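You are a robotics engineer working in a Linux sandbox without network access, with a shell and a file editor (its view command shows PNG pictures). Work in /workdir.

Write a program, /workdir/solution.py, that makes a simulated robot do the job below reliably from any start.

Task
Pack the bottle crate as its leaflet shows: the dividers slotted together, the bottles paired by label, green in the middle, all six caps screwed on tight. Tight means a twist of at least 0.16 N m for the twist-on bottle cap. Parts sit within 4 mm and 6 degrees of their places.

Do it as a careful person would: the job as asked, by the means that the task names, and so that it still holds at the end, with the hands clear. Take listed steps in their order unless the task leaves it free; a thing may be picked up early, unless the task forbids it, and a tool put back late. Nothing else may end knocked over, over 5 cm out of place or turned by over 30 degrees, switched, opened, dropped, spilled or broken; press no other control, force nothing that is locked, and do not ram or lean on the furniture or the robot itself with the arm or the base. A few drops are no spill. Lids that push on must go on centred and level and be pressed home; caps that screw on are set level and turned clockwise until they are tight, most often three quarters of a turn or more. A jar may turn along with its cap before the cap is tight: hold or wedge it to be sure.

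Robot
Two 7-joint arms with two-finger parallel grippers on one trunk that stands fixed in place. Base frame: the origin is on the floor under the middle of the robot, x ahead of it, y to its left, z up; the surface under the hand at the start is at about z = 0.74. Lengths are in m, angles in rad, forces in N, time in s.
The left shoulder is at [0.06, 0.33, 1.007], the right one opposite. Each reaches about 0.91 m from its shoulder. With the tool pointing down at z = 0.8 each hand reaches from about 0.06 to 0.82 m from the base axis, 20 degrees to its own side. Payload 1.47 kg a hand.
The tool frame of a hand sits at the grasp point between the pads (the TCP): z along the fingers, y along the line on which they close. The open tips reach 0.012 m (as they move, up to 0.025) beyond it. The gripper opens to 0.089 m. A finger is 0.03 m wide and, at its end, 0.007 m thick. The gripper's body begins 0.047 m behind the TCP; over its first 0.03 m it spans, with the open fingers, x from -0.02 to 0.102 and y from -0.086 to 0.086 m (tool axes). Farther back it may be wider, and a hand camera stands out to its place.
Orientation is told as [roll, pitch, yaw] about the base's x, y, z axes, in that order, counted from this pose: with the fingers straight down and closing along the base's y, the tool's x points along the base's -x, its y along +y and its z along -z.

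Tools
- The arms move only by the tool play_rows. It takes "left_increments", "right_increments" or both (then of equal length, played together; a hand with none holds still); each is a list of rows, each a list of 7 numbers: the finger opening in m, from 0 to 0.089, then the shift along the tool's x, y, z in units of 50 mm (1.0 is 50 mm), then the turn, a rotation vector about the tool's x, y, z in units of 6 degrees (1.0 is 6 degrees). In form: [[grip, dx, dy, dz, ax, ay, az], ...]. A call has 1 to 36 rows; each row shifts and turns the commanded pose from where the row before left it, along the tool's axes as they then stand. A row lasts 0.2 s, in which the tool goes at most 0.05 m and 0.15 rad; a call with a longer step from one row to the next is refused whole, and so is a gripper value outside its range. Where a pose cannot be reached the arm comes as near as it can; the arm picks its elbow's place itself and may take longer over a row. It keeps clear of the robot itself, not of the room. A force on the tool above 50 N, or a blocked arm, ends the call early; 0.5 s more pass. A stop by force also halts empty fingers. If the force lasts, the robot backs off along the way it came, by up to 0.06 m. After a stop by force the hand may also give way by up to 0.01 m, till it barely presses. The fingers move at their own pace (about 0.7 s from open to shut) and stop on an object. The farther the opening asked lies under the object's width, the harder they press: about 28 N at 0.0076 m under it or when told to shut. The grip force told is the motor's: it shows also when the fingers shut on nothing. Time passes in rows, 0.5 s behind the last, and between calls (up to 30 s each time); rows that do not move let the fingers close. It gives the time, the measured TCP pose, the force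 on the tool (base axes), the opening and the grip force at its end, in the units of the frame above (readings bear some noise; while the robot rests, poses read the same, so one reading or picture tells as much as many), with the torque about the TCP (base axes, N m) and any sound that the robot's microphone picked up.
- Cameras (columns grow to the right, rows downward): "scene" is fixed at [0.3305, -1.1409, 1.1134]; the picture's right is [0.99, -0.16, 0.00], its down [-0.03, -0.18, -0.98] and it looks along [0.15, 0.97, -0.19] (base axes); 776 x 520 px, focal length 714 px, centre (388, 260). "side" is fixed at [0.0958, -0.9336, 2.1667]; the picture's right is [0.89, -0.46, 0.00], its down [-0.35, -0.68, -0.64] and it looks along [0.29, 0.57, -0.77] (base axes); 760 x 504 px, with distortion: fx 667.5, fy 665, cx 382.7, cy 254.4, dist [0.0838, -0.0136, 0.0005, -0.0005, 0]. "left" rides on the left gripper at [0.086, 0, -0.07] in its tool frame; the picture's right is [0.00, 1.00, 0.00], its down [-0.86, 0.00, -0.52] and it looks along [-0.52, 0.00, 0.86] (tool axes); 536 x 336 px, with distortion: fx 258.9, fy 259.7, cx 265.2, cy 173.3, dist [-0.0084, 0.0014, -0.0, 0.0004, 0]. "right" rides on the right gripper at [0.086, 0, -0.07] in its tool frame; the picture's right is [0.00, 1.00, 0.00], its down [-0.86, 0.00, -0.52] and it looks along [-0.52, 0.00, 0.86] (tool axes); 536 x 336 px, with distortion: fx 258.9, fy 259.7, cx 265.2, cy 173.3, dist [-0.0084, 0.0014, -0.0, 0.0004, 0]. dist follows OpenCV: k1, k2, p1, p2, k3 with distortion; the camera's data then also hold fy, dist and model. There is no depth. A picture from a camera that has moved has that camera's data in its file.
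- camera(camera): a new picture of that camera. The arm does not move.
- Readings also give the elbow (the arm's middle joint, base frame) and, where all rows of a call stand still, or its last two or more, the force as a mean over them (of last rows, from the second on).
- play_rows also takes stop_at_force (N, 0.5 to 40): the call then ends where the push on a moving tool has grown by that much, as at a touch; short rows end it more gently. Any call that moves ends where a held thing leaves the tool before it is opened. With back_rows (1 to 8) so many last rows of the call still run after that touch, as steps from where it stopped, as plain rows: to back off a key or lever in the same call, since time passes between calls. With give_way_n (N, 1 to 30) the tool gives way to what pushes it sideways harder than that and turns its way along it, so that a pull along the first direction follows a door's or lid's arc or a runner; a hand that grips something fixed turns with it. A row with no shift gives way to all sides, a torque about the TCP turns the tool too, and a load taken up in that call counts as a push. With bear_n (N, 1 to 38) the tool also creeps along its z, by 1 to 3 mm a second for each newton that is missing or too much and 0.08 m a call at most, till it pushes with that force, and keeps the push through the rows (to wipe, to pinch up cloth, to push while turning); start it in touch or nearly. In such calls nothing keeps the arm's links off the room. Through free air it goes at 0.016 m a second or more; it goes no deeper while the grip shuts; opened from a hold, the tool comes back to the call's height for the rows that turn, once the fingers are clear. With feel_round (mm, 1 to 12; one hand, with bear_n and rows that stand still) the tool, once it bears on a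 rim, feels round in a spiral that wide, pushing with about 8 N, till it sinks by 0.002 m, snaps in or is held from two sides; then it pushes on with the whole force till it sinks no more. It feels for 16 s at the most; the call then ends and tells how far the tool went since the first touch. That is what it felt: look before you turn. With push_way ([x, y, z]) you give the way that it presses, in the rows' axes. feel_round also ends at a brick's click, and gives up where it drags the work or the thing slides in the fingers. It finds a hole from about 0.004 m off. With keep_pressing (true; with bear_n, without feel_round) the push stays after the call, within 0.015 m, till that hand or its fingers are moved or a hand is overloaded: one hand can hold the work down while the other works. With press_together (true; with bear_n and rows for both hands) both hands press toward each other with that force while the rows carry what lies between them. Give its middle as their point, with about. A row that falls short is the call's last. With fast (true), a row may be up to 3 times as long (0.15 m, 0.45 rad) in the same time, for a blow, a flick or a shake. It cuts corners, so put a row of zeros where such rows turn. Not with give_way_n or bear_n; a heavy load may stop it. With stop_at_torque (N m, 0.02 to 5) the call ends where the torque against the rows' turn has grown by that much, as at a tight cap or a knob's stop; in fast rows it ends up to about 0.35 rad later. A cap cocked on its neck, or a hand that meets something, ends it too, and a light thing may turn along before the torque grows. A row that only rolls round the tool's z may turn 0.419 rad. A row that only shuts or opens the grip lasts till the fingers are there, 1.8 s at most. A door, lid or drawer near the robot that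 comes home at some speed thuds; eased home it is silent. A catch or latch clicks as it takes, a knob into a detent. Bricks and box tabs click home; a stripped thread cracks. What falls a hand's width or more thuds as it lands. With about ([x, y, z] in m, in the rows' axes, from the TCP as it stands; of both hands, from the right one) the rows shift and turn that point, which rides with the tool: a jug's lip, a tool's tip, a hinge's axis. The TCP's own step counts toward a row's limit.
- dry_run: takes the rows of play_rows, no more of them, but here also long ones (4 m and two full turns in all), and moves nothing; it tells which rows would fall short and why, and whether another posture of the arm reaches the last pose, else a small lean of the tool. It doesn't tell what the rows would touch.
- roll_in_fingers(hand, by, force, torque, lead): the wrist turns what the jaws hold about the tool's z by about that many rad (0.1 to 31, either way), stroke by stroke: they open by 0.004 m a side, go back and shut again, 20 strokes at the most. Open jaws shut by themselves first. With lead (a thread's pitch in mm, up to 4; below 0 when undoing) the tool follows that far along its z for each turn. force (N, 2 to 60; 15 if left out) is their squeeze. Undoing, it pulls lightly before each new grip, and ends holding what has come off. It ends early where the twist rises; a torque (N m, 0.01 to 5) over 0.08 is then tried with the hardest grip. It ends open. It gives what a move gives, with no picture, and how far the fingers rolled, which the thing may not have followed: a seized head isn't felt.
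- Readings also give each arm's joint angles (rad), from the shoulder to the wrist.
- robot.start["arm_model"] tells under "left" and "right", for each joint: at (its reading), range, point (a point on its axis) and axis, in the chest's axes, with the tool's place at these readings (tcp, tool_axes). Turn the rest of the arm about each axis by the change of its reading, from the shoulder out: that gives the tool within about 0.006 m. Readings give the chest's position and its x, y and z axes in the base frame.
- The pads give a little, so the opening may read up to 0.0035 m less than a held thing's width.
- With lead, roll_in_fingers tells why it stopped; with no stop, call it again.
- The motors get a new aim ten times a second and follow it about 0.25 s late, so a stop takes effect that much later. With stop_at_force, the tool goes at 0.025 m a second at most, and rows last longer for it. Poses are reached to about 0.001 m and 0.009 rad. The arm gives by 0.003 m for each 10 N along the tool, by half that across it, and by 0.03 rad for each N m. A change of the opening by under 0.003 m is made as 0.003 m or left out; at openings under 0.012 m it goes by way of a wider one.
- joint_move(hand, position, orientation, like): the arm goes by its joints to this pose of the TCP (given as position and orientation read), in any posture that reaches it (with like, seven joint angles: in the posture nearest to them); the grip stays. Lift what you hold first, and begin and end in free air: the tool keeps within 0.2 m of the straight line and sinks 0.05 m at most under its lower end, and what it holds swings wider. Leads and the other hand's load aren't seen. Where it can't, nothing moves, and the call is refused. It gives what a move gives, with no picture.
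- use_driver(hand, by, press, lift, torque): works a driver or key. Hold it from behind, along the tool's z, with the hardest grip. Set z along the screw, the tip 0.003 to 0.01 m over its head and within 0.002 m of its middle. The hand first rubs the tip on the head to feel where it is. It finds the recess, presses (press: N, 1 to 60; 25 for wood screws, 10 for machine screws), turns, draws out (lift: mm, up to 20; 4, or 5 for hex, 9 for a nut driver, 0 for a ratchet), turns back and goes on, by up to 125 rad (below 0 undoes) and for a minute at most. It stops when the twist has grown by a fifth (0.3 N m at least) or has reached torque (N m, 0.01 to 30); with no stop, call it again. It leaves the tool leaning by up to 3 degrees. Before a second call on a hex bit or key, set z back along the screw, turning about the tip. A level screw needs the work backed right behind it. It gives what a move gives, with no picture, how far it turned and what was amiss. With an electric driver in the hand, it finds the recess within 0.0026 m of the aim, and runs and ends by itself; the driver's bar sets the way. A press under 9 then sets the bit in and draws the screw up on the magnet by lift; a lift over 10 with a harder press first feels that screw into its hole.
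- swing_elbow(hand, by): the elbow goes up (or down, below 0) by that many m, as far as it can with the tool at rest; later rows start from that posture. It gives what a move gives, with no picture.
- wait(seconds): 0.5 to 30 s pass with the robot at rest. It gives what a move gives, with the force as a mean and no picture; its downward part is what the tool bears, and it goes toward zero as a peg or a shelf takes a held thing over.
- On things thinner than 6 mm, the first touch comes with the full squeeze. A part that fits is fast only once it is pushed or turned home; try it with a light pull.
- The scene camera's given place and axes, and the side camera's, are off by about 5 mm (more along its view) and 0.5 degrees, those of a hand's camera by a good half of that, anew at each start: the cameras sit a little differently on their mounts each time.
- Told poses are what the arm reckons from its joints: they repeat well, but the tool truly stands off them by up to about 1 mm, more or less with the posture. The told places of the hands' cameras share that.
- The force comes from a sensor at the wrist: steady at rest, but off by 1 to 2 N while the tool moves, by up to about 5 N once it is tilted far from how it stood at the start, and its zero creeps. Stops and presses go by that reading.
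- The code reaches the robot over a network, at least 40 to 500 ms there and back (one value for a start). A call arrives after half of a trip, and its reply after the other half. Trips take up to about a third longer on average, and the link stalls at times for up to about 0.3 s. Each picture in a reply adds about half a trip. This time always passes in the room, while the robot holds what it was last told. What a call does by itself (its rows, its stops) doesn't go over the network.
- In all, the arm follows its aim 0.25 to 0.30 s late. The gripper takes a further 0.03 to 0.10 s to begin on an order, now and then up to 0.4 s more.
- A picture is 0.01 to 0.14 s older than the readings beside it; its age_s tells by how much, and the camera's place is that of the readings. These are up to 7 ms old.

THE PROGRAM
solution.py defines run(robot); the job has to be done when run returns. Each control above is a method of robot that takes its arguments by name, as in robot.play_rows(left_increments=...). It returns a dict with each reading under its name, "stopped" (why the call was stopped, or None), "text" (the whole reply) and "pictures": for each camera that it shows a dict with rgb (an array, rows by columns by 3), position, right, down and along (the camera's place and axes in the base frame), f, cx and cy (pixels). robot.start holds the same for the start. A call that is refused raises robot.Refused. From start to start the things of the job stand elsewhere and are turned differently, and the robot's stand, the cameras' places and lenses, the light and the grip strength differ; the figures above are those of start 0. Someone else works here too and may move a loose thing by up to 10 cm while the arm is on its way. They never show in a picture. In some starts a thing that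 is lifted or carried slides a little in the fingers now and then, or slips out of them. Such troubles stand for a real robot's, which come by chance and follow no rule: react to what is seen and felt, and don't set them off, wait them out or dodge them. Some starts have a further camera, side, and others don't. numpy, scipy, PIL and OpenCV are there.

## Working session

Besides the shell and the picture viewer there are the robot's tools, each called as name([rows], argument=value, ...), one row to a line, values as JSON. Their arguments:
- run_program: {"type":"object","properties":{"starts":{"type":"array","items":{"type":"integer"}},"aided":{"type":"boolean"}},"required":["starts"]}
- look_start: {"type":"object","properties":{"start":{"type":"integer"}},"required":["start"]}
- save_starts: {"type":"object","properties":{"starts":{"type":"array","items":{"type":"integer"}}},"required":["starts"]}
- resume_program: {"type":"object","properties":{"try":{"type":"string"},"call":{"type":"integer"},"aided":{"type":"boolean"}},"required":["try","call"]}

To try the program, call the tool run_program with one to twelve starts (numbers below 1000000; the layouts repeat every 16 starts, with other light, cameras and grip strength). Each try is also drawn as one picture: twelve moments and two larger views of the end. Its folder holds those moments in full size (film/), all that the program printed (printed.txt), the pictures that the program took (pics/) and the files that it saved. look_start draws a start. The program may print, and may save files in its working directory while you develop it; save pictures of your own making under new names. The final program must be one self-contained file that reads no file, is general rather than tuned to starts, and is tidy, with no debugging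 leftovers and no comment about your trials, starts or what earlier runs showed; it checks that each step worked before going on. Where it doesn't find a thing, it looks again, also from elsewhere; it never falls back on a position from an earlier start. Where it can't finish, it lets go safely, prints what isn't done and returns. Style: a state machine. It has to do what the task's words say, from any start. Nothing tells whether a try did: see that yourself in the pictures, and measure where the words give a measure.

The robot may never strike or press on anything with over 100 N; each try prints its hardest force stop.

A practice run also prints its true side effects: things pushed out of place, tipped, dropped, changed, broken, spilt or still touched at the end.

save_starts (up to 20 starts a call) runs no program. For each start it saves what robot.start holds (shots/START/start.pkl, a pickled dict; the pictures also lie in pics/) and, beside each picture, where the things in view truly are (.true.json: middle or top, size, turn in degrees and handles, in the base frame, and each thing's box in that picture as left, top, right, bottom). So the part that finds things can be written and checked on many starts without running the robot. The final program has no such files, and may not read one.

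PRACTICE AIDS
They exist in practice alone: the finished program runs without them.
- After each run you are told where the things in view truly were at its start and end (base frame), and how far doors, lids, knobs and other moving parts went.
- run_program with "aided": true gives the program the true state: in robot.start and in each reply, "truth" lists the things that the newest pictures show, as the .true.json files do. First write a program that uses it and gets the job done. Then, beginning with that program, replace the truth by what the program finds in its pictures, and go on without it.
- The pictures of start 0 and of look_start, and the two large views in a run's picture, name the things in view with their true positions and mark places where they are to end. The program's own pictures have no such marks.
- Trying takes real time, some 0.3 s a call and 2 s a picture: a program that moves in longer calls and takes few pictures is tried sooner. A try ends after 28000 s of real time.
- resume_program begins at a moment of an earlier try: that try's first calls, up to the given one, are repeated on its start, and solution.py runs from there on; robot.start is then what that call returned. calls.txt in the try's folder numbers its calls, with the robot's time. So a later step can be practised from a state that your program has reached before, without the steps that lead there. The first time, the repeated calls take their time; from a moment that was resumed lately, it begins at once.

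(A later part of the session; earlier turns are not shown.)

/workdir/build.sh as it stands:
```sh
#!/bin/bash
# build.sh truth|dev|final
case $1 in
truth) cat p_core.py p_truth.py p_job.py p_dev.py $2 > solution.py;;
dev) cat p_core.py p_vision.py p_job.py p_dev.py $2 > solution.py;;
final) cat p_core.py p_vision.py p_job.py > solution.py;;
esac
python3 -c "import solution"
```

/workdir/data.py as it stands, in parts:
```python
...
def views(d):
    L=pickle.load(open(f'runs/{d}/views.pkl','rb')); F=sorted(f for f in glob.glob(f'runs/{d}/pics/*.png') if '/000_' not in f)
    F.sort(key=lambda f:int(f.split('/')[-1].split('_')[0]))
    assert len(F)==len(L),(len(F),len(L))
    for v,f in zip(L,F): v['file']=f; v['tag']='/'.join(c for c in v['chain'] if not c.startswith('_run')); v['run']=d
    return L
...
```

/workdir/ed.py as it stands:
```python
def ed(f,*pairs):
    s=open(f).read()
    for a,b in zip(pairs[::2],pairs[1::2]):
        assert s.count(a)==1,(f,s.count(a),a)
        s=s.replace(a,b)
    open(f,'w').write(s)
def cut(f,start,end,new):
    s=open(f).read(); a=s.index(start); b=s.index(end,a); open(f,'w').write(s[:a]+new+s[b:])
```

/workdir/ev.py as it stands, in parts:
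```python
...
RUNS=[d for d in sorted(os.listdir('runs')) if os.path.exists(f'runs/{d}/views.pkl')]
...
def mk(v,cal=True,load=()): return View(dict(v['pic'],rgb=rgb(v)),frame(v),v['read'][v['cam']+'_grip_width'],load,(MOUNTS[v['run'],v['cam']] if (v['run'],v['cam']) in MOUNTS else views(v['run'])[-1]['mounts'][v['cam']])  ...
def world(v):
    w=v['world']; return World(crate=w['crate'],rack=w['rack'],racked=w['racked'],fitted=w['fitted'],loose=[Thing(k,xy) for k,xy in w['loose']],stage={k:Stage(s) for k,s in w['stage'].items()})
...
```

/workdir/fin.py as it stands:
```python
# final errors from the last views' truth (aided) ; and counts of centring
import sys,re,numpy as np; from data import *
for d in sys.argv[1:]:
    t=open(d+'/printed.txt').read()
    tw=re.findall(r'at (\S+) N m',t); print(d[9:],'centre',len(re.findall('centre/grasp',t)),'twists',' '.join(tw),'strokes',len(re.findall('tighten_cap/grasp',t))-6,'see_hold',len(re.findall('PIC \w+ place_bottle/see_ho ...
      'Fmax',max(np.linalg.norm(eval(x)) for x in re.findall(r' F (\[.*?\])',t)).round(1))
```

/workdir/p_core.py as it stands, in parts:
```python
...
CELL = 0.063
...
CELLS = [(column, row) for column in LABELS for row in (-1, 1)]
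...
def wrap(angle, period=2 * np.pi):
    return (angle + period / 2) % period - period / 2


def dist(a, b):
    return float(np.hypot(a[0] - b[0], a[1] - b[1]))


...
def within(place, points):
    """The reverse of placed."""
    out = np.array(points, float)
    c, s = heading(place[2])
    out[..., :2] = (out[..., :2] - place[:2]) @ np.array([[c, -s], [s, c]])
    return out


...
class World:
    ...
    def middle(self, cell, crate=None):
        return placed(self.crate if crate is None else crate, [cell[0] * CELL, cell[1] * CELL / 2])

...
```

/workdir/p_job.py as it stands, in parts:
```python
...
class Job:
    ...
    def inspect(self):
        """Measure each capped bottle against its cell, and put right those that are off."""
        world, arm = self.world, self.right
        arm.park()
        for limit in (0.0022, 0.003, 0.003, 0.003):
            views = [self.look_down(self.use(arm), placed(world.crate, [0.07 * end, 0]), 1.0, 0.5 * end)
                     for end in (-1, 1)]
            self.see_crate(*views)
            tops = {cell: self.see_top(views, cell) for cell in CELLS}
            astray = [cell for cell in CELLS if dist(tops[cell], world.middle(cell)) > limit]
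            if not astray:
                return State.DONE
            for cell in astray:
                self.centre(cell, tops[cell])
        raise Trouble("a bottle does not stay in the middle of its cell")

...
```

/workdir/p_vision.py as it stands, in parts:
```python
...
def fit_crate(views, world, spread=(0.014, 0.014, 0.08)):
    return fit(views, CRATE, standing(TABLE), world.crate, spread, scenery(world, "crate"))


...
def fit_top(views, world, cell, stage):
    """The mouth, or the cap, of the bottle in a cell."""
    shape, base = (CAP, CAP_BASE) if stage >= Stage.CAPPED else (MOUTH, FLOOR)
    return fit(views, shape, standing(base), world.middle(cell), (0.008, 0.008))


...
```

View /workdir/pics/m.png

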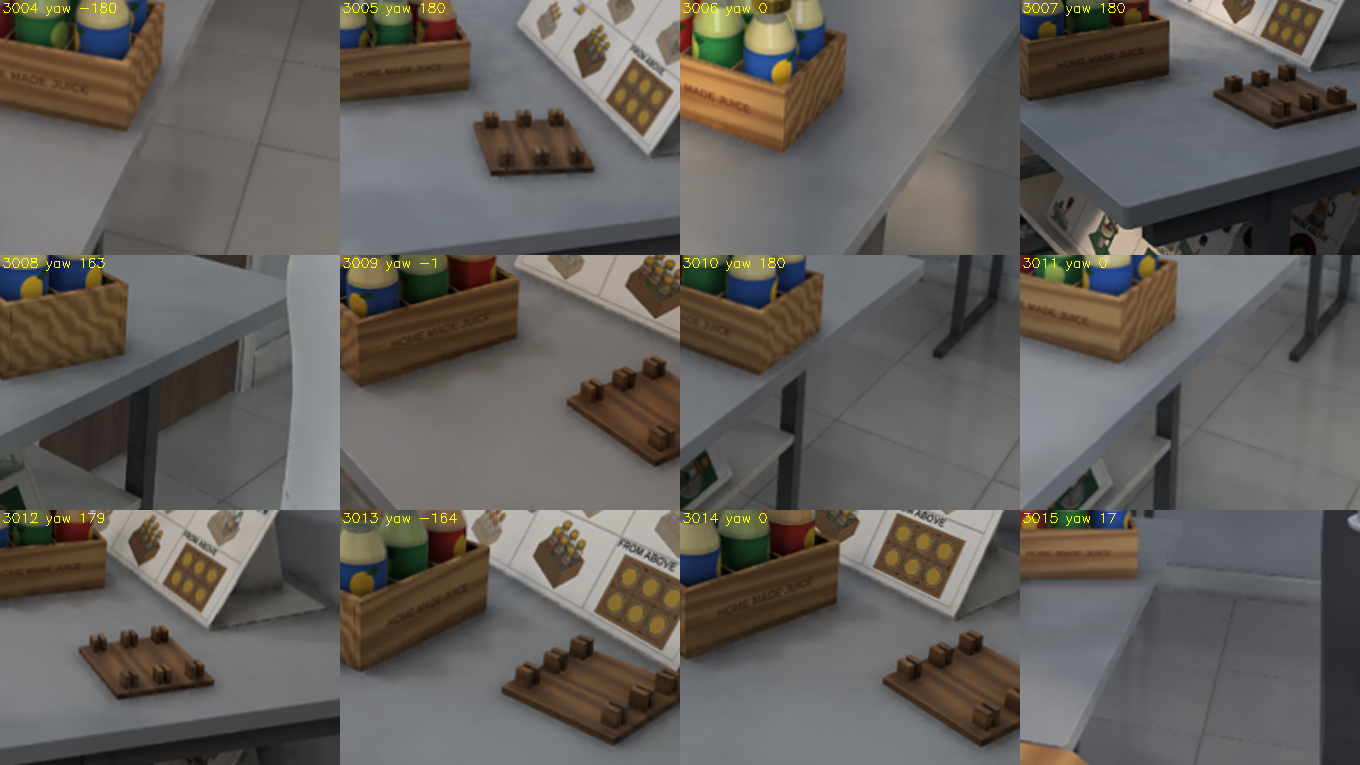

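```bash
cd /workdir; cat > ev_insp.py <<'E'
from ev import *
np.set_printoptions(precision=1)
A=[];TT=[]
for r in [r for r in RUNS if r[:3] in sys.argv[1:]]:
    V=[v for v in views(r) if v['tag'].endswith('inspect/look_down')]
    if not V: continue
    vs=V[-2:]; X=[mk(v) for v in vs]; W=world(vs[-1]); W.crate=fit_crate(X,W).values
    T=[t for v in vs for t in v['truth']]; c=[t for t in T if 'crate' in t['name']][0]
    if not A: print(c)
    C=np.array([*c['centre'][:2],W.crate[2]+wrap(np.radians(c.get('turn',c.get('yaw',0)))-W.crate[2],np.pi)])
    m=np.array([within(W.crate,fit_top(X,W,k,3).values)-[k[0]*CELL,k[1]*CELL/2] for k in CELLS])*1e3
    t=np.array([within(C,min((t for t in T if 'cap' in t['name']),key=lambda t:dist(t['centre'],W.middle(k)))['centre'][:2])-[k[0]*CELL,k[1]*CELL/2] for k in CELLS])*1e3
    A.append(m-t); TT.append(t); print(r[:3],r[9:],'rounds',len(V)//2,'max meas %.1f true %.1f'%(np.hypot(*m.T).max(),np.hypot(*t.T).max()),'bias',(m-t).mean(0),'true mean',t.mean(0))
A=np.array(A);TT=np.array(TT); print(A.mean(0).T,A.std(0).T,TT.mean(0).T,TT.std(0).T,sep='\n')
E
python3 ev_insp.py 021 023 029; for s in 3006 3015; do tail -22 runs/030_start$s/calls.txt | cut -c1-40 | awk '{printf "%s ", $0} END{print ""}' | sed 's/play_rows//g' | cut -c1-600; done
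```

```text
{'name': 'bottle crate', 'centre': [0.535, -0.002, 0.777], 'size': [0.202, 0.139, 0.075], 'yaw': -180.0, 'tilt': 0, 'foot_top_z': [0.74, 0.815]}
021 404 rounds 2 max meas 1.4 true 2.7 bias [ 0.4 -0.8] true mean [-0.8  0.8]
021 556 rounds 2 max meas 2.6 true 2.7 bias [0.1 0.1] true mean [0. 0.]
021 612 rounds 2 max meas 1.6 true 1.7 bias [ 0.1 -0.1] true mean [-0.5  0.2]
021 617 rounds 1 max meas 1.8 true 1.8 bias [-0.3 -0.1] true mean [0.5 0.2]
021 634 rounds 1 max meas 2.1 true 2.6 bias [-0.2  0. ] true mean [-0.4 -1. ]
021 651 rounds 2 max meas 2.1 true 2.5 bias [-0.  -0.3] true mean [0.3 1.3]
021 669 rounds 1 max meas 2.1 true 1.8 bias [-0.6 -0.1] true mean [ 0.5 -0.7]
021 686 rounds 2 max meas 1.7 true 2.7 bias [ 0.3 -0.7] true mean [-0.2  1. ]
021 693 rounds 2 max meas 2.1 true 3.0 bias [ 0.1 -0.2] true mean [1.  0.4]
021 706 rounds 2 max meas 1.8 true 2.1 bias [-0.4  0.3] true mean [ 0.  -0.3]
021 727 rounds 2 max meas 1.9 true 1.7 bias [-0.2  0.5] true mean [0.4 0.2]
021 744 rounds 2 max meas 1.8 true 1.8 bias [-0.4 -0.2] true mean [ 0.3 -0.2]
023 1001 rounds 1 max meas 2.1 true 2.5 bias [ 0.5 -0.2] true mean [-0.3  0.7]
023 1002 rounds 2 max meas 2.5 true 2.5 bias [-0.1 -0. ] true mean [ 0.8 -0. ]
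023 1011 rounds 2 max meas 2.2 true 1.8 bias [-0.  -0.1] true mean [0.3 0.3]
023 1012 rounds 2 max meas 1.9 true 1.5 bias [ 0.4 -0.4] true mean [-0.2 -0.2]
023 1015 rounds 1 max meas 2.0 true 1.9 bias [-0.  -0.7] true mean [0.1 0.8]
023 1019 rounds 1 max meas 2.2 true 2.7 bias [-0.1  0.8] true mean [-0.3 -1. ]
023 15 rounds 3 max meas 1.2 true 1.8 bias [0.2 0.1] true mean [-0.3 -0.3]
023 2 rounds 2 max meas 2.0 true 1.8 bias [-0.1  0.3] true mean [-0.7  0.2]
023 3 rounds 1 max meas 1.5 true 1.8 bias [ 0.  -0.1] true mean [-0.2  0.3]
023 5 rounds 2 max meas 2.0 true 2.3 bias [-0.4 -0.4] true mean [0.4 0.7]
023 6 rounds 2 max meas 1.7 true 1.5 bias [ 0.4 -0.1] true mean [0.2 0.5]
029 1001 rounds 2 max meas 2.3 true 2.5 bias [-0.1  0.3] true mean [ 0.3 -0.8]
029 1012 rounds 2 max meas 2.1 true 2.2 bias [0. 0.] true mean [0.5 0.2]
029 1015 rounds 1 max meas 1.8 true 1.9 bias [ 0.1 -0.1] true mean [-0.6  0.4]
029 617 rounds 2 max meas 1.4 true 1.8 bias [-0.3  0.2] true mean [0.7 0. ]
[[ 0.4 -0.1 -0.  -0.2  0.  -0.2]
 [ 0.1 -0.2  0.1 -0.1 -0.1 -0.2]]
[[0.4 0.5 0.5 0.3 0.4 0.5]
 [0.5 0.5 0.4 0.5 0.5 0.6]]
[[-0.2  0.2  0.1  0.3 -0.3  0.3]
 [ 0.  -0.1  0.6 -0.2  0.3  0.2]]
[[1.1 0.9 0.9 0.8 0.8 0.9]
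 [1.  1.4 0.9 1.1 0.9 1. ]]
514 900.4 s  515 901.3 s  516 903.4 s  517 904.8 s  518 906.0 s  519 910.8 s  520 911.9 s  521 913.2 s  522 914.3 s  523 915.7 s  524 916.8 s  525 918.9 s  526 923.2 s  527 925.0 s joint_move 528 927.9 s  529 931.6 s joint_move 530 935.7 s  531 935.9 s camera 532 938.9 s  533 939.1 s camera 534 942.9 s  535 945.2 s joint_move 
538 971.7 s  539 972.6 s  540 974.0 s  541 975.1 s  542 976.5 s  543 977.7 s  544 978.6 s  545 979.6 s  546 980.5 s  547 982.6 s  548 983.8 s  549 985.0 s  550 985.9 s  551 987.2 s  552 988.4 s  553 989.7 s  554 992.5 s  555 992.7 s camera 556 995.1 s  557 995.4 s camera 558 998.5 s  559 999.8 s joint_move 
```

```bash
cd /workdir && python3 - <<'E'
from ed import *
ed('p_job.py','for limit in (0.0022, 0.003, 0.003, 0.003):','for limit in (0.0018, 0.0022, 0.0025, 0.003):')
E
./build.sh final; cp p_core.py p_vision.py p_job.py solution.py bak2/; grep -c leant runs/02[89]*/printed.txt | grep -v ":0"; python3 fin.py runs/029_* | awk '{print $1,$NF}'; grep -n -i -E "truth|pickle|open\(|start [0-9]|trial|debug|TODO" solution.py
```

```text
start1001 6.1
start1012 5.3
start1015 5.5
start617 5.6
/workdir/fin.py:5: SyntaxWarning: invalid escape sequence '\w'
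  tw=re.findall(r'at (\S+) N m',t); print(d[9:],'centre',len(re.findall('centre/grasp',t)),'twists',' '.join(tw),'strokes',len(re.findall('tighten_cap/grasp',t))-6,'see_hold',len(re.findall('PIC \w+ place_bottle/see_hold',t)),'caplooks',len(re.findall('PIC \w+ start_cap ',t)),'leant',t.count('leant'),
/workdir/fin.py:5: SyntaxWarning: invalid escape sequence '\w'
  tw=re.findall(r'at (\S+) N m',t); print(d[9:],'centre',len(re.findall('centre/grasp',t)),'twists',' '.join(tw),'strokes',len(re.findall('tighten_cap/grasp',t))-6,'see_hold',len(re.findall('PIC \w+ place_bottle/see_hold',t)),'caplooks',len(re.findall('PIC \w+ start_cap ',t)),'leant',t.count('leant'),
```

run_program(starts=[4008,4009,4010,4011,4012,4013,4014,4015,4016,4017,4018,4019])

```text
start 4008: the program ran to its end; ended at 1020 s after 605 calls; force stops 0; side effects: none; picture: runs/031_start4008/film.png
truly, at the start (base frame, m): bottle crate middle [0.681, 0.025, 0.777], turned -139.0 degrees; long divider middle [0.782, -0.213, 0.779], turned -74.0 degrees; short divider middle [0.701, -0.236, 0.779], turned -74.0 degrees; short divider middle [0.741, -0.225, 0.779], turned -74.0 degrees; ripe mango bottle middle [0.712, 0.229, 0.814], turned 148.0 degrees; ripe mango bottle middle [0.503, 0.421, 0.814], turned 120.0 degrees; green mango bottle middle [0.622, 0.329, 0.814], turned -27.0 degrees; green mango bottle middle [0.664, 0.43, 0.814], turned -12.0 degrees; mango milk bottle middle [0.813, 0.368, 0.814], turned -64.0 degrees; mango milk bottle middle [0.576, 0.239, 0.814], turned 74.0 degrees; twist-on bottle cap middle [0.487, -0.066, 0.748], turned -99.0 degrees; twist-on bottle cap middle [0.593, -0.278, 0.748], turned -73.0 degrees; twist-on bottle cap middle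 [0.511, -0.309, 0.748], turned 90.0 degrees; twist-on bottle cap middle [0.515, -0.133, 0.748], turned 37.0 degrees; twist-on bottle cap middle [0.589, -0.194, 0.748], turned -93.0 degrees; twist-on bottle cap middle [0.654, -0.343, 0.748], turned 109.0 degrees
truly, at the end (base frame, m): bottle crate middle [0.572, 0.0, 0.777], turned -180.0 degrees; long divider middle [0.571, 0.0, 0.779], turned 0.0 degrees; short divider middle [0.54, 0.0, 0.779], turned 90.0 degrees; short divider middle [0.603, 0.0, 0.779], turned 90.0 degrees; ripe mango bottle middle [0.634, 0.031, 0.822], turned 44.0 degrees; ripe mango bottle middle [0.633, -0.032, 0.822], turned 101.0 degrees; green mango bottle middle [0.573, -0.031, 0.822], turned -38.0 degrees; green mango bottle middle [0.574, 0.03, 0.822], turned -16.0 degrees; mango milk bottle middle [0.509, 0.029, 0.822], turned -106.0 degrees; mango milk bottle middle [0.508, -0.032, 0.822], turned 24.0 degrees; twist-on bottle cap middle [0.573, -0.031, 0.891], turned -134.0 degrees; twist-on bottle cap middle [0.574, 0.03, 0.891], turned -88.0 degrees; twist-on bottle cap middle [0.508, -0.032, 0.891], turned 65.0 degrees; twist-on bottle cap middle [0.633, -0.032, 0.891], turned -5.0 degrees; twist-on bottle cap middle [0.634, 0.031, 0.891], turned -145.0 degrees; twist-on bottle cap middle [0.509, 0.029, 0.891], turned -18.0 degrees
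A red bottle's cap is tight, at 0.26 N m.
A green bottle's cap is tight, at 0.27 N m.
A blue bottle's cap is tight, at 0.38 N m.
A red bottle's cap is tight, at 0.33 N m.
A green bottle's cap is tight, at 0.27 N m.
A blue bottle's cap is tight, at 0.32 N m.
The crate is packed and all six caps are tight.

start 4009: the program ran to its end; ended at 951 s after 589 calls; force stops 0; side effects: none; picture: runs/031_start4009/film.png
truly, at the start (base frame, m): bottle crate middle [0.604, 0.13, 0.777], turned 53.0 degrees; long divider middle [0.714, -0.149, 0.779], turned -107.0 degrees; short divider middle [0.633, -0.125, 0.779], turned -107.0 degrees; short divider middle [0.673, -0.137, 0.779], turned -107.0 degrees; ripe mango bottle middle [0.685, 0.301, 0.814], turned 173.0 degrees; ripe mango bottle middle [0.588, 0.463, 0.814], turned -70.0 degrees; green mango bottle middle [0.48, 0.398, 0.814], turned -2.0 degrees; green mango bottle middle [0.72, 0.498, 0.814], turned 134.0 degrees; mango milk bottle middle [0.774, 0.416, 0.814], turned 87.0 degrees; mango milk bottle middle [0.596, 0.316, 0.814], turned -17.0 degrees; twist-on bottle cap middle [0.401, 0.154, 0.748], turned -14.0 degrees; twist-on bottle cap middle [0.402, -0.122, 0.748], turned -76.0 degrees; twist-on bottle cap middle [0.442, -0.206, 0.748], turned -83.0 degrees; twist-on bottle cap middle [0.55, -0.075, 0.748], turned -91.0 degrees; twist-on bottle cap middle [0.4, -0.043, 0.748], turned -179.0 degrees; twist-on bottle cap middle [0.485, -0.072, 0.748], turned -124.0 degrees
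truly, at the end (base frame, m): bottle crate middle [0.501, 0.091, 0.777], turned 0.0 degrees; long divider middle [0.501, 0.091, 0.779], turned -180.0 degrees; short divider middle [0.47, 0.091, 0.779], turned -89.0 degrees; short divider middle [0.532, 0.091, 0.779], turned -90.0 degrees; ripe mango bottle middle [0.564, 0.123, 0.822], turned 105.0 degrees; ripe mango bottle middle [0.564, 0.061, 0.822], turned -114.0 degrees; green mango bottle middle [0.5, 0.06, 0.822], turned -32.0 degrees; green mango bottle middle [0.5, 0.123, 0.822], turned 106.0 degrees; mango milk bottle middle [0.438, 0.123, 0.822], turned 63.0 degrees; mango milk bottle middle [0.437, 0.061, 0.822], turned -56.0 degrees; twist-on bottle cap middle [0.5, 0.123, 0.891], turned -92.0 degrees; twist-on bottle cap middle [0.437, 0.061, 0.891], turned 112.0 degrees; twist-on bottle cap middle [0.438, 0.123, 0.891], turned -100.0 degrees; twist-on bottle cap middle [0.5, 0.06, 0.891], turned -113.0 degrees; twist-on bottle cap middle [0.564, 0.123, 0.891], turned 175.0 degrees; twist-on bottle cap middle [0.564, 0.061, 0.891], turned 157.0 degrees
TAKE_CAP: the cap is not seen
A red bottle's cap is tight, at 0.34 N m.
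A green bottle's cap is tight, at 0.27 N m.
A blue bottle's cap is tight, at 0.29 N m.
A red bottle's cap is tight, at 0.32 N m.
A green bottle's cap is tight, at 0.30 N m.
A blue bottle's cap is tight, at 0.31 N m.
The crate is packed and all six caps are tight.

start 4010: the program ran to its end; ended at 1038 s after 592 calls; force stops 0; side effects: none; picture: runs/031_start4010/film.png
truly, at the start (base frame, m): bottle crate middle [0.636, 0.145, 0.777], turned -87.0 degrees; long divider middle [0.717, -0.119, 0.779], turned -78.0 degrees; short divider middle [0.635, -0.136, 0.779], turned -78.0 degrees; short divider middle [0.676, -0.128, 0.779], turned -78.0 degrees; ripe mango bottle middle [0.749, 0.302, 0.814], turned -109.0 degrees; ripe mango bottle middle [0.512, 0.494, 0.814], turned 84.0 degrees; green mango bottle middle [0.659, 0.417, 0.814], turned -25.0 degrees; green mango bottle middle [0.825, 0.541, 0.814], turned -171.0 degrees; mango milk bottle middle [0.798, 0.401, 0.814], turned -178.0 degrees; mango milk bottle middle [0.588, 0.304, 0.814], turned 38.0 degrees; twist-on bottle cap middle [0.511, 0.036, 0.748], turned -128.0 degrees; twist-on bottle cap middle [0.46, -0.094, 0.748], turned -116.0 degrees; twist-on bottle cap middle [0.454, -0.182, 0.748], turned 137.0 degrees; twist-on bottle cap middle [0.553, -0.028, 0.748], turned -93.0 degrees; twist-on bottle cap middle [0.552, -0.1, 0.748], turned -126.0 degrees; twist-on bottle cap middle [0.532, -0.188, 0.748], turned 164.0 degrees
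truly, at the end (base frame, m): bottle crate middle [0.542, 0.046, 0.777], turned 0.0 degrees; long divider middle [0.542, 0.046, 0.779], turned 180.0 degrees; short divider middle [0.511, 0.046, 0.779], turned -91.0 degrees; short divider middle [0.572, 0.046, 0.779], turned -90.0 degrees; ripe mango bottle middle [0.606, 0.076, 0.822], turned 168.0 degrees; ripe mango bottle middle [0.604, 0.014, 0.822], turned 47.0 degrees; green mango bottle middle [0.541, 0.013, 0.822], turned -38.0 degrees; green mango bottle middle [0.541, 0.078, 0.822], turned 156.0 degrees; mango milk bottle middle [0.481, 0.077, 0.822], turned 141.0 degrees; mango milk bottle middle [0.479, 0.016, 0.822], turned -19.0 degrees; twist-on bottle cap middle [0.541, 0.078, 0.891], turned -2.0 degrees; twist-on bottle cap middle [0.606, 0.076, 0.891], turned -143.0 degrees; twist-on bottle cap middle [0.481, 0.077, 0.891], turned 19.0 degrees; twist-on bottle cap middle [0.541, 0.013, 0.891], turned -118.0 degrees; twist-on bottle cap middle [0.604, 0.014, 0.891], turned 143.0 degrees; twist-on bottle cap middle [0.479, 0.016, 0.891], turned 130.0 degrees
A red bottle's cap is tight, at 0.31 N m.
A green bottle's cap is tight, at 0.31 N m.
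A blue bottle's cap is tight, at 0.27 N m.
A red bottle's cap is tight, at 0.31 N m.
A green bottle's cap is tight, at 0.32 N m.
A blue bottle's cap is tight, at 0.26 N m.
The crate is packed and all six caps are tight.

start 4011: the program ran to its end; ended at 1018 s after 611 calls; force stops 0; side effects: none; picture: runs/031_start4011/film.png
truly, at the start (base frame, m): bottle crate middle [0.636, 0.135, 0.777], turned 2.0 degrees; long divider middle [0.737, -0.146, 0.779], turned -98.0 degrees; short divider middle [0.653, -0.134, 0.779], turned -98.0 degrees; short divider middle [0.695, -0.14, 0.779], turned -98.0 degrees; ripe mango bottle middle [0.676, 0.271, 0.814], turned 175.0 degrees; ripe mango bottle middle [0.544, 0.497, 0.814], turned -46.0 degrees; green mango bottle middle [0.581, 0.411, 0.814], turned -9.0 degrees; green mango bottle middle [0.739, 0.49, 0.814], turned 175.0 degrees; mango milk bottle middle [0.688, 0.389, 0.814], turned 163.0 degrees; mango milk bottle middle [0.584, 0.267, 0.814], turned 93.0 degrees; twist-on bottle cap middle [0.471, 0.057, 0.748], turned -41.0 degrees; twist-on bottle cap middle [0.476, -0.131, 0.748], turned 154.0 degrees; twist-on bottle cap middle [0.451, -0.202, 0.748], turned -133.0 degrees; twist-on bottle cap middle [0.619, -0.028, 0.748], turned 164.0 degrees; twist-on bottle cap middle [0.551, 0.006, 0.748], turned -44.0 degrees; twist-on bottle cap middle [0.576, -0.204, 0.748], turned 26.0 degrees
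truly, at the end (base frame, m): bottle crate middle [0.54, 0.044, 0.777], turned 0.0 degrees; long divider middle [0.54, 0.044, 0.779], turned 180.0 degrees; short divider middle [0.508, 0.045, 0.779], turned -90.0 degrees; short divider middle [0.57, 0.043, 0.779], turned -90.0 degrees; ripe mango bottle middle [0.601, 0.076, 0.822], turned 63.0 degrees; ripe mango bottle middle [0.603, 0.012, 0.822], turned -67.0 degrees; green mango bottle middle [0.539, 0.013, 0.822], turned -22.0 degrees; green mango bottle middle [0.54, 0.076, 0.822], turned 153.0 degrees; mango milk bottle middle [0.475, 0.076, 0.822], turned 118.0 degrees; mango milk bottle middle [0.477, 0.012, 0.822], turned 57.0 degrees; twist-on bottle cap middle [0.601, 0.076, 0.891], turned -104.0 degrees; twist-on bottle cap middle [0.539, 0.013, 0.891], turned 140.0 degrees; twist-on bottle cap middle [0.475, 0.076, 0.891], turned -153.0 degrees; twist-on bottle cap middle [0.603, 0.012, 0.891], turned -139.0 degrees; twist-on bottle cap middle [0.54, 0.076, 0.891], turned -68.0 degrees; twist-on bottle cap middle [0.477, 0.012, 0.891], turned -39.0 degrees
A red bottle's cap is tight, at 0.32 N m.
A green bottle's cap is tight, at 0.36 N m.
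A blue bottle's cap is tight, at 0.30 N m.
A red bottle's cap is tight, at 0.28 N m.
A green bottle's cap is tight, at 0.33 N m.
A blue bottle's cap is tight, at 0.31 N m.
The crate is packed and all six caps are tight.

start 4012: the program ran to its end; ended at 946 s after 519 calls; force stops 0; side effects: none; picture: runs/031_start4012/film.png
truly, at the start (base frame, m): bottle crate middle [0.612, -0.054, 0.777], turned 165.0 degrees; long divider middle [0.757, -0.302, 0.779], turned -78.0 degrees; short divider middle [0.675, -0.32, 0.779], turned -78.0 degrees; short divider middle [0.716, -0.311, 0.779], turned -78.0 degrees; ripe mango bottle middle [0.784, 0.137, 0.814], turned 120.0 degrees; ripe mango bottle middle [0.557, 0.345, 0.814], turned -6.0 degrees; green mango bottle middle [0.517, 0.195, 0.814], turned 3.0 degrees; green mango bottle middle [0.649, 0.288, 0.814], turned -10.0 degrees; mango milk bottle middle [0.789, 0.236, 0.814], turned -127.0 degrees; mango milk bottle middle [0.633, 0.12, 0.814], turned -47.0 degrees; twist-on bottle cap middle [0.525, -0.185, 0.748], turned -90.0 degrees; twist-on bottle cap middle [0.501, -0.252, 0.748], turned -9.0 degrees; twist-on bottle cap middle [0.504, -0.35, 0.748], turned 61.0 degrees; twist-on bottle cap middle [0.601, -0.184, 0.748], turned -87.0 degrees; twist-on bottle cap middle [0.608, -0.248, 0.748], turned -91.0 degrees; twist-on bottle cap middle [0.57, -0.34, 0.748], turned -11.0 degrees
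truly, at the end (base frame, m): bottle crate middle [0.571, 0.001, 0.777], turned -179.0 degrees; long divider middle [0.571, 0.002, 0.779], turned 1.0 degrees; short divider middle [0.54, 0.002, 0.779], turned 91.0 degrees; short divider middle [0.602, 0.003, 0.779], turned 91.0 degrees; ripe mango bottle middle [0.633, 0.032, 0.822], turned 16.0 degrees; ripe mango bottle middle [0.634, -0.029, 0.822], turned -47.0 degrees; green mango bottle middle [0.572, -0.029, 0.822], turned 12.0 degrees; green mango bottle middle [0.572, 0.032, 0.822], turned -6.0 degrees; mango milk bottle middle [0.508, 0.033, 0.822], turned -147.0 degrees; mango milk bottle middle [0.507, -0.032, 0.822], turned -54.0 degrees; twist-on bottle cap middle [0.633, 0.032, 0.891], turned -104.0 degrees; twist-on bottle cap middle [0.572, 0.032, 0.891], turned -25.0 degrees; twist-on bottle cap middle [0.508, 0.033, 0.891], turned -70.0 degrees; twist-on bottle cap middle [0.634, -0.029, 0.891], turned -98.0 degrees; twist-on bottle cap middle [0.572, -0.029, 0.891], turned -140.0 degrees; twist-on bottle cap middle [0.507, -0.032, 0.891], turned -82.0 degrees
A red bottle's cap is tight, at 0.29 N m.
A green bottle's cap is tight, at 0.35 N m.
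A blue bottle's cap is tight, at 0.30 N m.
A red bottle's cap is tight, at 0.26 N m.
A green bottle's cap is tight, at 0.27 N m.
A blue bottle's cap is tight, at 0.28 N m.
The crate is packed and all six caps are tight.

start 4013: the program ran to its end; ended at 1024 s after 613 calls; force stops 0; side effects: none; picture: runs/031_start4013/film.png
truly, at the start (base frame, m): bottle crate middle [0.624, -0.105, 0.777], turned 170.0 degrees; long divider middle [0.693, -0.306, 0.779], turned -98.0 degrees; short divider middle [0.61, -0.294, 0.779], turned -98.0 degrees; short divider middle [0.651, -0.3, 0.779], turned -98.0 degrees; ripe mango bottle middle [0.606, 0.107, 0.814], turned -6.0 degrees; ripe mango bottle middle [0.469, 0.315, 0.814], turned 56.0 degrees; green mango bottle middle [0.412, 0.185, 0.814], turned -8.0 degrees; green mango bottle middle [0.833, 0.212, 0.814], turned -142.0 degrees; mango milk bottle middle [0.583, 0.205, 0.814], turned 105.0 degrees; mango milk bottle middle [0.484, 0.067, 0.814], turned 14.0 degrees; twist-on bottle cap middle [0.45, -0.097, 0.748], turned 81.0 degrees; twist-on bottle cap middle [0.458, -0.31, 0.748], turned -124.0 degrees; twist-on bottle cap middle [0.426, -0.39, 0.748], turned -46.0 degrees; twist-on bottle cap middle [0.422, -0.206, 0.748], turned 144.0 degrees; twist-on bottle cap middle [0.543, -0.277, 0.748], turned -85.0 degrees; twist-on bottle cap middle [0.526, -0.358, 0.748], turned -10.0 degrees
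truly, at the end (base frame, m): bottle crate middle [0.534, -0.044, 0.777], turned 180.0 degrees; long divider middle [0.534, -0.044, 0.779], turned 180.0 degrees; short divider middle [0.503, -0.044, 0.779], turned 90.0 degrees; short divider middle [0.565, -0.045, 0.779], turned -90.0 degrees; ripe mango bottle middle [0.597, -0.012, 0.822], turned -69.0 degrees; ripe mango bottle middle [0.595, -0.075, 0.822], turned 11.0 degrees; green mango bottle middle [0.535, -0.077, 0.822], turned 8.0 degrees; green mango bottle middle [0.533, -0.013, 0.822], turned -154.0 degrees; mango milk bottle middle [0.473, -0.011, 0.822], turned 70.0 degrees; mango milk bottle middle [0.471, -0.075, 0.822], turned -39.0 degrees; twist-on bottle cap middle [0.595, -0.075, 0.891], turned -175.0 degrees; twist-on bottle cap middle [0.533, -0.013, 0.891], turned -143.0 degrees; twist-on bottle cap middle [0.473, -0.011, 0.891], turned -63.0 degrees; twist-on bottle cap middle [0.597, -0.012, 0.891], turned 132.0 degrees; twist-on bottle cap middle [0.535, -0.077, 0.891], turned -169.0 degrees; twist-on bottle cap middle [0.471, -0.075, 0.891], turned -151.0 degrees
SET_CRATE: the cap is not seen
SET_CRATE: there is no free place on the table
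A red bottle's cap is tight, at 0.29 N m.
A green bottle's cap is tight, at 0.29 N m.
A blue bottle's cap is tight, at 0.31 N m.
A red bottle's cap is tight, at 0.30 N m.
A green bottle's cap is tight, at 0.32 N m.
A blue bottle's cap is tight, at 0.31 N m.
The crate is packed and all six caps are tight.

start 4014: the program ran to its end; ended at 957 s after 442 calls; force stops 0; side effects: none; picture: runs/031_start4014/film.png
truly, at the start (base frame, m): bottle crate middle [0.515, 0.071, 0.777], turned -86.0 degrees; long divider middle [0.719, -0.21, 0.779], turned -62.0 degrees; short divider middle [0.644, -0.249, 0.779], turned -62.0 degrees; short divider middle [0.682, -0.229, 0.779], turned -62.0 degrees; ripe mango bottle middle [0.666, 0.167, 0.814], turned 179.0 degrees; ripe mango bottle middle [0.455, 0.42, 0.814], turned -12.0 degrees; green mango bottle middle [0.425, 0.285, 0.814], turned 111.0 degrees; green mango bottle middle [0.546, 0.385, 0.814], turned -114.0 degrees; mango milk bottle middle [0.631, 0.271, 0.814], turned 161.0 degrees; mango milk bottle middle [0.365, 0.135, 0.814], turned -97.0 degrees; twist-on bottle cap middle [0.369, -0.083, 0.748], turned 46.0 degrees; twist-on bottle cap middle [0.392, -0.159, 0.748], turned 176.0 degrees; twist-on bottle cap middle [0.359, -0.291, 0.748], turned 59.0 degrees; twist-on bottle cap middle [0.36, -0.012, 0.748], turned -118.0 degrees; twist-on bottle cap middle [0.52, -0.198, 0.748], turned -105.0 degrees; twist-on bottle cap middle [0.502, -0.322, 0.748], turned 100.0 degrees
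truly, at the end (base frame, m): bottle crate middle [0.521, 0.077, 0.777], turned 1.0 degrees; long divider middle [0.521, 0.077, 0.779], turned 1.0 degrees; short divider middle [0.536, 0.248, 0.771], turned -27.0 degrees; short divider middle [0.552, 0.077, 0.779], turned 91.0 degrees; ripe mango bottle middle [0.666, 0.167, 0.814], turned 179.0 degrees; ripe mango bottle middle [0.455, 0.42, 0.814], turned -12.0 degrees; green mango bottle middle [0.425, 0.285, 0.814], turned 111.0 degrees; green mango bottle middle [0.546, 0.385, 0.814], turned -114.0 degrees; mango milk bottle middle [0.631, 0.271, 0.814], turned 161.0 degrees; mango milk bottle middle [0.365, 0.135, 0.814], turned -97.0 degrees; twist-on bottle cap middle [0.369, -0.083, 0.748], turned 46.0 degrees; twist-on bottle cap middle [0.392, -0.159, 0.748], turned 176.0 degrees; twist-on bottle cap middle [0.359, -0.291, 0.748], turned 59.0 degrees; twist-on bottle cap middle [0.36, -0.012, 0.748], turned -118.0 degrees; twist-on bottle cap middle [0.52, -0.198, 0.748], turned -105.0 degrees; twist-on bottle cap middle [0.502, -0.322, 0.748], turned 100.0 degrees
FIT_DIVIDER: stopped in row 13 (right hand): the held thing left the tool; the commanded pose is now the measured one
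PICK_DIVIDER_UP: the fingers met something on their way down
PICK_DIVIDER_UP: the fingers met something on their way down
PICK_DIVIDER_UP: the fingers met something on their way down
PICK_DIVIDER_UP: the fingers met something on their way down
PICK_DIVIDER_UP: the fingers met something on their way down
PICK_DIVIDER_UP: the fingers met something on their way down
FIT_DIVIDER: the short divider in the fingers is not seen
FIT_DIVIDER: the short divider in the fingers is not seen
FIT_DIVIDER: the short divider in the fingers is not seen
Not done: 1 dividers to fit, 6 bottles to place, 6 caps to screw tight, and the last check.

start 4015: the program ran to its end; ended at 1123 s after 607 calls; force stops 0; side effects: none; picture: runs/031_start4015/film.png
truly, at the start (base frame, m): bottle crate middle [0.625, 0.095, 0.777], turned -90.0 degrees; long divider middle [0.748, -0.178, 0.779], turned -90.0 degrees; short divider middle [0.664, -0.179, 0.779], turned -90.0 degrees; short divider middle [0.706, -0.178, 0.779], turned -90.0 degrees; ripe mango bottle middle [0.738, 0.276, 0.814], turned -45.0 degrees; ripe mango bottle middle [0.542, 0.457, 0.814], turned -75.0 degrees; green mango bottle middle [0.496, 0.354, 0.814], turned -174.0 degrees; green mango bottle middle [0.892, 0.452, 0.814], turned 1.0 degrees; mango milk bottle middle [0.635, 0.424, 0.814], turned -171.0 degrees; mango milk bottle middle [0.536, 0.254, 0.814], turned -53.0 degrees; twist-on bottle cap middle [0.47, 0.049, 0.748], turned -160.0 degrees; twist-on bottle cap middle [0.503, -0.127, 0.748], turned -91.0 degrees; twist-on bottle cap middle [0.449, -0.218, 0.748], turned 165.0 degrees; twist-on bottle cap middle [0.511, -0.026, 0.748], turned 68.0 degrees; twist-on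 bottle cap middle [0.605, -0.097, 0.748], turned 0.0 degrees; twist-on bottle cap middle [0.579, -0.162, 0.748], turned -79.0 degrees
truly, at the end (base frame, m): bottle crate middle [0.54, 0.045, 0.777], turned 0.0 degrees; long divider middle [0.54, 0.045, 0.779], turned -180.0 degrees; short divider middle [0.508, 0.044, 0.779], turned -90.0 degrees; short divider middle [0.571, 0.045, 0.779], turned -90.0 degrees; ripe mango bottle middle [0.602, 0.077, 0.822], turned -139.0 degrees; ripe mango bottle middle [0.602, 0.015, 0.822], turned -92.0 degrees; green mango bottle middle [0.54, 0.014, 0.822], turned -177.0 degrees; green mango bottle middle [0.54, 0.077, 0.822], turned -39.0 degrees; mango milk bottle middle [0.477, 0.078, 0.822], turned 161.0 degrees; mango milk bottle middle [0.476, 0.014, 0.822], turned -102.0 degrees; twist-on bottle cap middle [0.602, 0.015, 0.891], turned 94.0 degrees; twist-on bottle cap middle [0.54, 0.014, 0.891], turned -116.0 degrees; twist-on bottle cap middle [0.477, 0.078, 0.891], turned 147.0 degrees; twist-on bottle cap middle [0.476, 0.014, 0.891], turned 57.0 degrees; twist-on bottle cap middle [0.602, 0.077, 0.891], turned -24.0 degrees; twist-on bottle cap middle [0.54, 0.077, 0.891], turned -177.0 degrees
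A red bottle's cap is tight, at 0.29 N m.
A green bottle's cap is tight, at 0.28 N m.
A blue bottle's cap is tight, at 0.32 N m.
A red bottle's cap is tight, at 0.34 N m.
A green bottle's cap is tight, at 0.31 N m.
A blue bottle's cap is tight, at 0.36 N m.
The crate is packed and all six caps are tight.

start 4016: the program ran to its end; ended at 1025 s after 582 calls; force stops 0; side effects: none; picture: runs/031_start4016/film.png
truly, at the start (base frame, m): bottle crate middle [0.623, 0.091, 0.777], turned 93.0 degrees; long divider middle [0.755, -0.172, 0.779], turned -81.0 degrees; short divider middle [0.672, -0.184, 0.779], turned -81.0 degrees; short divider middle [0.713, -0.178, 0.779], turned -81.0 degrees; ripe mango bottle middle [0.75, 0.09, 0.814], turned -105.0 degrees; ripe mango bottle middle [0.592, 0.428, 0.814], turned 36.0 degrees; green mango bottle middle [0.498, 0.335, 0.814], turned -92.0 degrees; green mango bottle middle [0.854, 0.414, 0.814], turned 40.0 degrees; mango milk bottle middle [0.752, 0.371, 0.814], turned -166.0 degrees; mango milk bottle middle [0.626, 0.276, 0.814], turned -166.0 degrees; twist-on bottle cap middle [0.496, 0.071, 0.748], turned 113.0 degrees; twist-on bottle cap middle [0.459, -0.064, 0.748], turned 179.0 degrees; twist-on bottle cap middle [0.448, -0.202, 0.748], turned -39.0 degrees; twist-on bottle cap middle [0.559, -0.098, 0.748], turned -159.0 degrees; twist-on bottle cap middle [0.598, -0.165, 0.748], turned -94.0 degrees; twist-on bottle cap middle [0.566, -0.245, 0.748], turned -127.0 degrees
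truly, at the end (base frame, m): bottle crate middle [0.546, 0.047, 0.777], turned 163.0 degrees; long divider middle [0.546, 0.048, 0.779], turned 163.0 degrees; short divider middle [0.516, 0.057, 0.779], turned -107.0 degrees; short divider middle [0.575, 0.039, 0.779], turned -107.0 degrees; ripe mango bottle middle [0.615, 0.059, 0.822], turned -133.0 degrees; ripe mango bottle middle [0.597, -0.002, 0.822], turned -9.0 degrees; green mango bottle middle [0.537, 0.018, 0.822], turned -116.0 degrees; green mango bottle middle [0.554, 0.076, 0.822], turned -5.0 degrees; mango milk bottle middle [0.496, 0.096, 0.822], turned 154.0 degrees; mango milk bottle middle [0.476, 0.037, 0.822], turned 142.0 degrees; twist-on bottle cap middle [0.537, 0.018, 0.891], turned -42.0 degrees; twist-on bottle cap middle [0.597, -0.002, 0.891], turned 168.0 degrees; twist-on bottle cap middle [0.476, 0.037, 0.891], turned -54.0 degrees; twist-on bottle cap middle [0.615, 0.059, 0.891], turned -169.0 degrees; twist-on bottle cap middle [0.554, 0.076, 0.891], turned 173.0 degrees; twist-on bottle cap middle [0.496, 0.096, 0.891], turned 105.0 degrees
PLACE_BOTTLE: stopped in row 4 (left hand): the held thing left the tool; the commanded pose is now the measured one
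A red bottle's cap is tight, at 0.32 N m.
A green bottle's cap is tight, at 0.33 N m.
A blue bottle's cap is tight, at 0.26 N m.
A red bottle's cap is tight, at 0.33 N m.
A green bottle's cap is tight, at 0.28 N m.
A blue bottle's cap is tight, at 0.27 N m.
The crate is packed and all six caps are tight.

start 4017: the program ran to its end; ended at 1091 s after 621 calls; force stops 0; side effects: none; picture: runs/031_start4017/film.png
truly, at the start (base frame, m): bottle crate middle [0.612, 0.001, 0.777], turned -81.0 degrees; long divider middle [0.732, -0.265, 0.779], turned -90.0 degrees; short divider middle [0.648, -0.265, 0.779], turned -90.0 degrees; short divider middle [0.69, -0.265, 0.779], turned -90.0 degrees; ripe mango bottle middle [0.704, 0.169, 0.814], turned 155.0 degrees; ripe mango bottle middle [0.536, 0.355, 0.814], turned 169.0 degrees; green mango bottle middle [0.479, 0.159, 0.814], turned -1.0 degrees; green mango bottle middle [0.653, 0.351, 0.814], turned 103.0 degrees; mango milk bottle middle [0.766, 0.292, 0.814], turned 86.0 degrees; mango milk bottle middle [0.525, 0.245, 0.814], turned -121.0 degrees; twist-on bottle cap middle [0.461, -0.134, 0.748], turned -62.0 degrees; twist-on bottle cap middle [0.441, -0.256, 0.748], turned -165.0 degrees; twist-on bottle cap middle [0.482, -0.326, 0.748], turned 149.0 degrees; twist-on bottle cap middle [0.545, -0.182, 0.748], turned 24.0 degrees; twist-on bottle cap middle [0.565, -0.286, 0.748], turned -6.0 degrees; twist-on bottle cap middle [0.617, -0.374, 0.748], turned 78.0 degrees
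truly, at the end (base frame, m): bottle crate middle [0.569, 0.0, 0.777], turned 0.0 degrees; long divider middle [0.569, 0.0, 0.779], turned -180.0 degrees; short divider middle [0.538, 0.0, 0.779], turned -90.0 degrees; short divider middle [0.6, 0.0, 0.779], turned -90.0 degrees; ripe mango bottle middle [0.632, 0.031, 0.822], turned 89.0 degrees; ripe mango bottle middle [0.633, -0.03, 0.822], turned 128.0 degrees; green mango bottle middle [0.569, -0.03, 0.822], turned -20.0 degrees; green mango bottle middle [0.568, 0.032, 0.822], turned 88.0 degrees; mango milk bottle middle [0.507, 0.032, 0.822], turned 53.0 degrees; mango milk bottle middle [0.507, -0.03, 0.822], turned -151.0 degrees; twist-on bottle cap middle [0.633, -0.03, 0.891], turned -82.0 degrees; twist-on bottle cap middle [0.569, -0.03, 0.891], turned 171.0 degrees; twist-on bottle cap middle [0.507, -0.03, 0.891], turned 20.0 degrees; twist-on bottle cap middle [0.632, 0.031, 0.891], turned 9.0 degrees; twist-on bottle cap middle [0.568, 0.032, 0.891], turned -17.0 degrees; twist-on bottle cap middle [0.507, 0.032, 0.891], turned 73.0 degrees
SET_CRATE: the fingers closed to 0.0000 m, which is no crate
PLACE_BOTTLE: stopped in row 3 (left hand): the held thing left the tool; the commanded pose is now the measured one
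A red bottle's cap is tight, at 0.28 N m.
A green bottle's cap is tight, at 0.28 N m.
A blue bottle's cap is tight, at 0.26 N m.
A red bottle's cap is tight, at 0.42 N m.
A green bottle's cap is tight, at 0.34 N m.
A blue bottle's cap is tight, at 0.26 N m.
The crate is packed and all six caps are tight.

start 4018: the program ran to its end; ended at 1287 s after 620 calls; force stops 0; side effects: none; picture: runs/031_start4018/film.png
truly, at the start (base frame, m): bottle crate middle [0.696, 0.019, 0.777], turned -102.0 degrees; long divider middle [0.782, -0.215, 0.779], turned -90.0 degrees; short divider middle [0.698, -0.215, 0.779], turned -90.0 degrees; short divider middle [0.74, -0.215, 0.779], turned -90.0 degrees; ripe mango bottle middle [0.772, 0.22, 0.814], turned -172.0 degrees; ripe mango bottle middle [0.558, 0.408, 0.814], turned 172.0 degrees; green mango bottle middle [0.555, 0.326, 0.814], turned -27.0 degrees; green mango bottle middle [0.926, 0.35, 0.814], turned 45.0 degrees; mango milk bottle middle [0.681, 0.332, 0.814], turned 27.0 degrees; mango milk bottle middle [0.535, 0.192, 0.814], turned -106.0 degrees; twist-on bottle cap middle [0.477, -0.075, 0.748], turned -172.0 degrees; twist-on bottle cap middle [0.546, -0.195, 0.748], turned -68.0 degrees; twist-on bottle cap middle [0.511, -0.311, 0.748], turned -106.0 degrees; twist-on bottle cap middle [0.516, 0.06, 0.748], turned -179.0 degrees; twist-on bottle cap middle [0.634, -0.201, 0.748], turned 101.0 degrees; twist-on bottle cap middle [0.591, -0.28, 0.748], turned 45.0 degrees
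truly, at the end (base frame, m): bottle crate middle [0.57, 0.003, 0.777], turned -180.0 degrees; long divider middle [0.57, 0.003, 0.779], turned -180.0 degrees; short divider middle [0.539, 0.003, 0.779], turned -90.0 degrees; short divider middle [0.601, 0.004, 0.779], turned -90.0 degrees; ripe mango bottle middle [0.632, 0.036, 0.822], turned 116.0 degrees; ripe mango bottle middle [0.633, -0.027, 0.822], turned 124.0 degrees; green mango bottle middle [0.57, -0.028, 0.822], turned -33.0 degrees; green mango bottle middle [0.569, 0.034, 0.822], turned 30.0 degrees; mango milk bottle middle [0.507, 0.035, 0.822], turned 23.0 degrees; mango milk bottle middle [0.508, -0.029, 0.822], turned -102.0 degrees; twist-on bottle cap middle [0.632, 0.036, 0.891], turned 162.0 degrees; twist-on bottle cap middle [0.57, -0.028, 0.891], turned -101.0 degrees; twist-on bottle cap middle [0.508, -0.029, 0.891], turned 114.0 degrees; twist-on bottle cap middle [0.633, -0.027, 0.891], turned 3.0 degrees; twist-on bottle cap middle [0.507, 0.035, 0.891], turned 20.0 degrees; twist-on bottle cap middle [0.569, 0.034, 0.891], turned -8.0 degrees
A red bottle's cap is tight, at 0.32 N m.
A green bottle's cap is tight, at 0.30 N m.
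A blue bottle's cap is tight, at 0.40 N m.
A red bottle's cap is tight, at 0.33 N m.
A green bottle's cap is tight, at 0.36 N m.
A blue bottle's cap is tight, at 0.29 N m.
The crate is packed and all six caps are tight.

start 4019: the program ran to its end; ended at 1577 s after 859 calls; force stops 0; side effects: bc cap3 on the floor; picture: runs/031_start4019/film.png
truly, at the start (base frame, m): bottle crate middle [0.644, 0.041, 0.777], turned -90.0 degrees; long divider middle [0.76, -0.207, 0.779], turned -89.0 degrees; short divider middle [0.676, -0.208, 0.779], turned -89.0 degrees; short divider middle [0.718, -0.207, 0.779], turned -89.0 degrees; ripe mango bottle middle [0.744, 0.216, 0.814], turned 110.0 degrees; ripe mango bottle middle [0.473, 0.275, 0.814], turned 150.0 degrees; green mango bottle middle [0.566, 0.324, 0.814], turned -46.0 degrees; green mango bottle middle [0.751, 0.406, 0.814], turned -44.0 degrees; mango milk bottle middle [0.635, 0.211, 0.814], turned 38.0 degrees; mango milk bottle middle [0.451, 0.095, 0.814], turned -179.0 degrees; twist-on bottle cap middle [0.479, -0.151, 0.748], turned -145.0 degrees; twist-on bottle cap middle [0.454, -0.233, 0.748], turned 71.0 degrees; twist-on bottle cap middle [0.453, -0.303, 0.748], turned -53.0 degrees; twist-on bottle cap middle [0.601, -0.121, 0.748], turned -142.0 degrees; twist-on bottle cap middle [0.6, -0.189, 0.748], turned -86.0 degrees; twist-on bottle cap middle [0.592, -0.266, 0.748], turned 106.0 degrees
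truly, at the end (base frame, m): bottle crate middle [0.561, 0.018, 0.777], turned 0.0 degrees; long divider middle [0.56, 0.019, 0.779], turned -180.0 degrees; short divider middle [0.53, 0.019, 0.779], turned -90.0 degrees; short divider middle [0.591, 0.02, 0.779], turned -90.0 degrees; ripe mango bottle middle [0.622, 0.05, 0.822], turned 56.0 degrees; ripe mango bottle middle [0.623, -0.011, 0.822], turned 107.0 degrees; green mango bottle middle [0.56, -0.011, 0.822], turned -53.0 degrees; green mango bottle middle [0.56, 0.051, 0.822], turned -83.0 degrees; mango milk bottle middle [0.499, 0.052, 0.822], turned 82.0 degrees; mango milk bottle middle [0.497, -0.012, 0.822], turned -170.0 degrees; twist-on bottle cap middle [0.622, 0.05, 0.891], turned -162.0 degrees; twist-on bottle cap middle [0.56, 0.051, 0.891], turned 53.0 degrees; twist-on bottle cap middle [0.159, -1.672, 0.008], turned -48.0 degrees; twist-on bottle cap middle [0.623, -0.011, 0.891], turned -168.0 degrees; twist-on bottle cap middle [0.56, -0.011, 0.891], turned -167.0 degrees; twist-on bottle cap middle [0.497, -0.012, 0.891], turned -17.0 degrees
START_CAP: stopped in row 16 (right hand): the held thing left the tool; the commanded pose is now the measured one
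A cap is out of sight; it will be looked for again when it is needed.
A red bottle's cap is tight, at 0.26 N m.
A green bottle's cap is tight, at 0.29 N m.
A red bottle's cap is tight, at 0.30 N m.
A green bottle's cap is tight, at 0.28 N m.
A blue bottle's cap is tight, at 0.34 N m.
TAKE_CAP: no cap lies where a hand can get at it
A cap is out of sight; it will be looked for again when it is needed.
TAKE_CAP: no cap lies where a hand can get at it
A cap is out of sight; it will be looked for again when it is needed.
TAKE_CAP: no cap lies where a hand can get at it
A cap is out of sight; it will be looked for again when it is needed.
TAKE_CAP: no cap lies where a hand can get at it
A cap is out of sight; it will be looked for again when it is needed.
TAKE_CAP: no cap lies where a hand can get at it
A cap is out of sight; it will be looked for again when it is needed.
TAKE_CAP: no cap lies where a hand can get at it
A cap is out of sight; it will be looked for again when it is needed.
TAKE_CAP: no cap lies where a hand can get at it
A cap is out of sight; it will be looked for again when it is needed.
TAKE_CAP: no cap lies where a hand can get at it
A cap is out of sight; it will be looked for again when it is needed.
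TAKE_CAP: no cap lies where a hand can get at it
A cap is out of sight; it will be looked for again when it is needed.
TAKE_CAP: no cap lies where a hand can get at it
Not done: 0 dividers to fit, 0 bottles to place, 1 caps to screw tight, and the last check.
```

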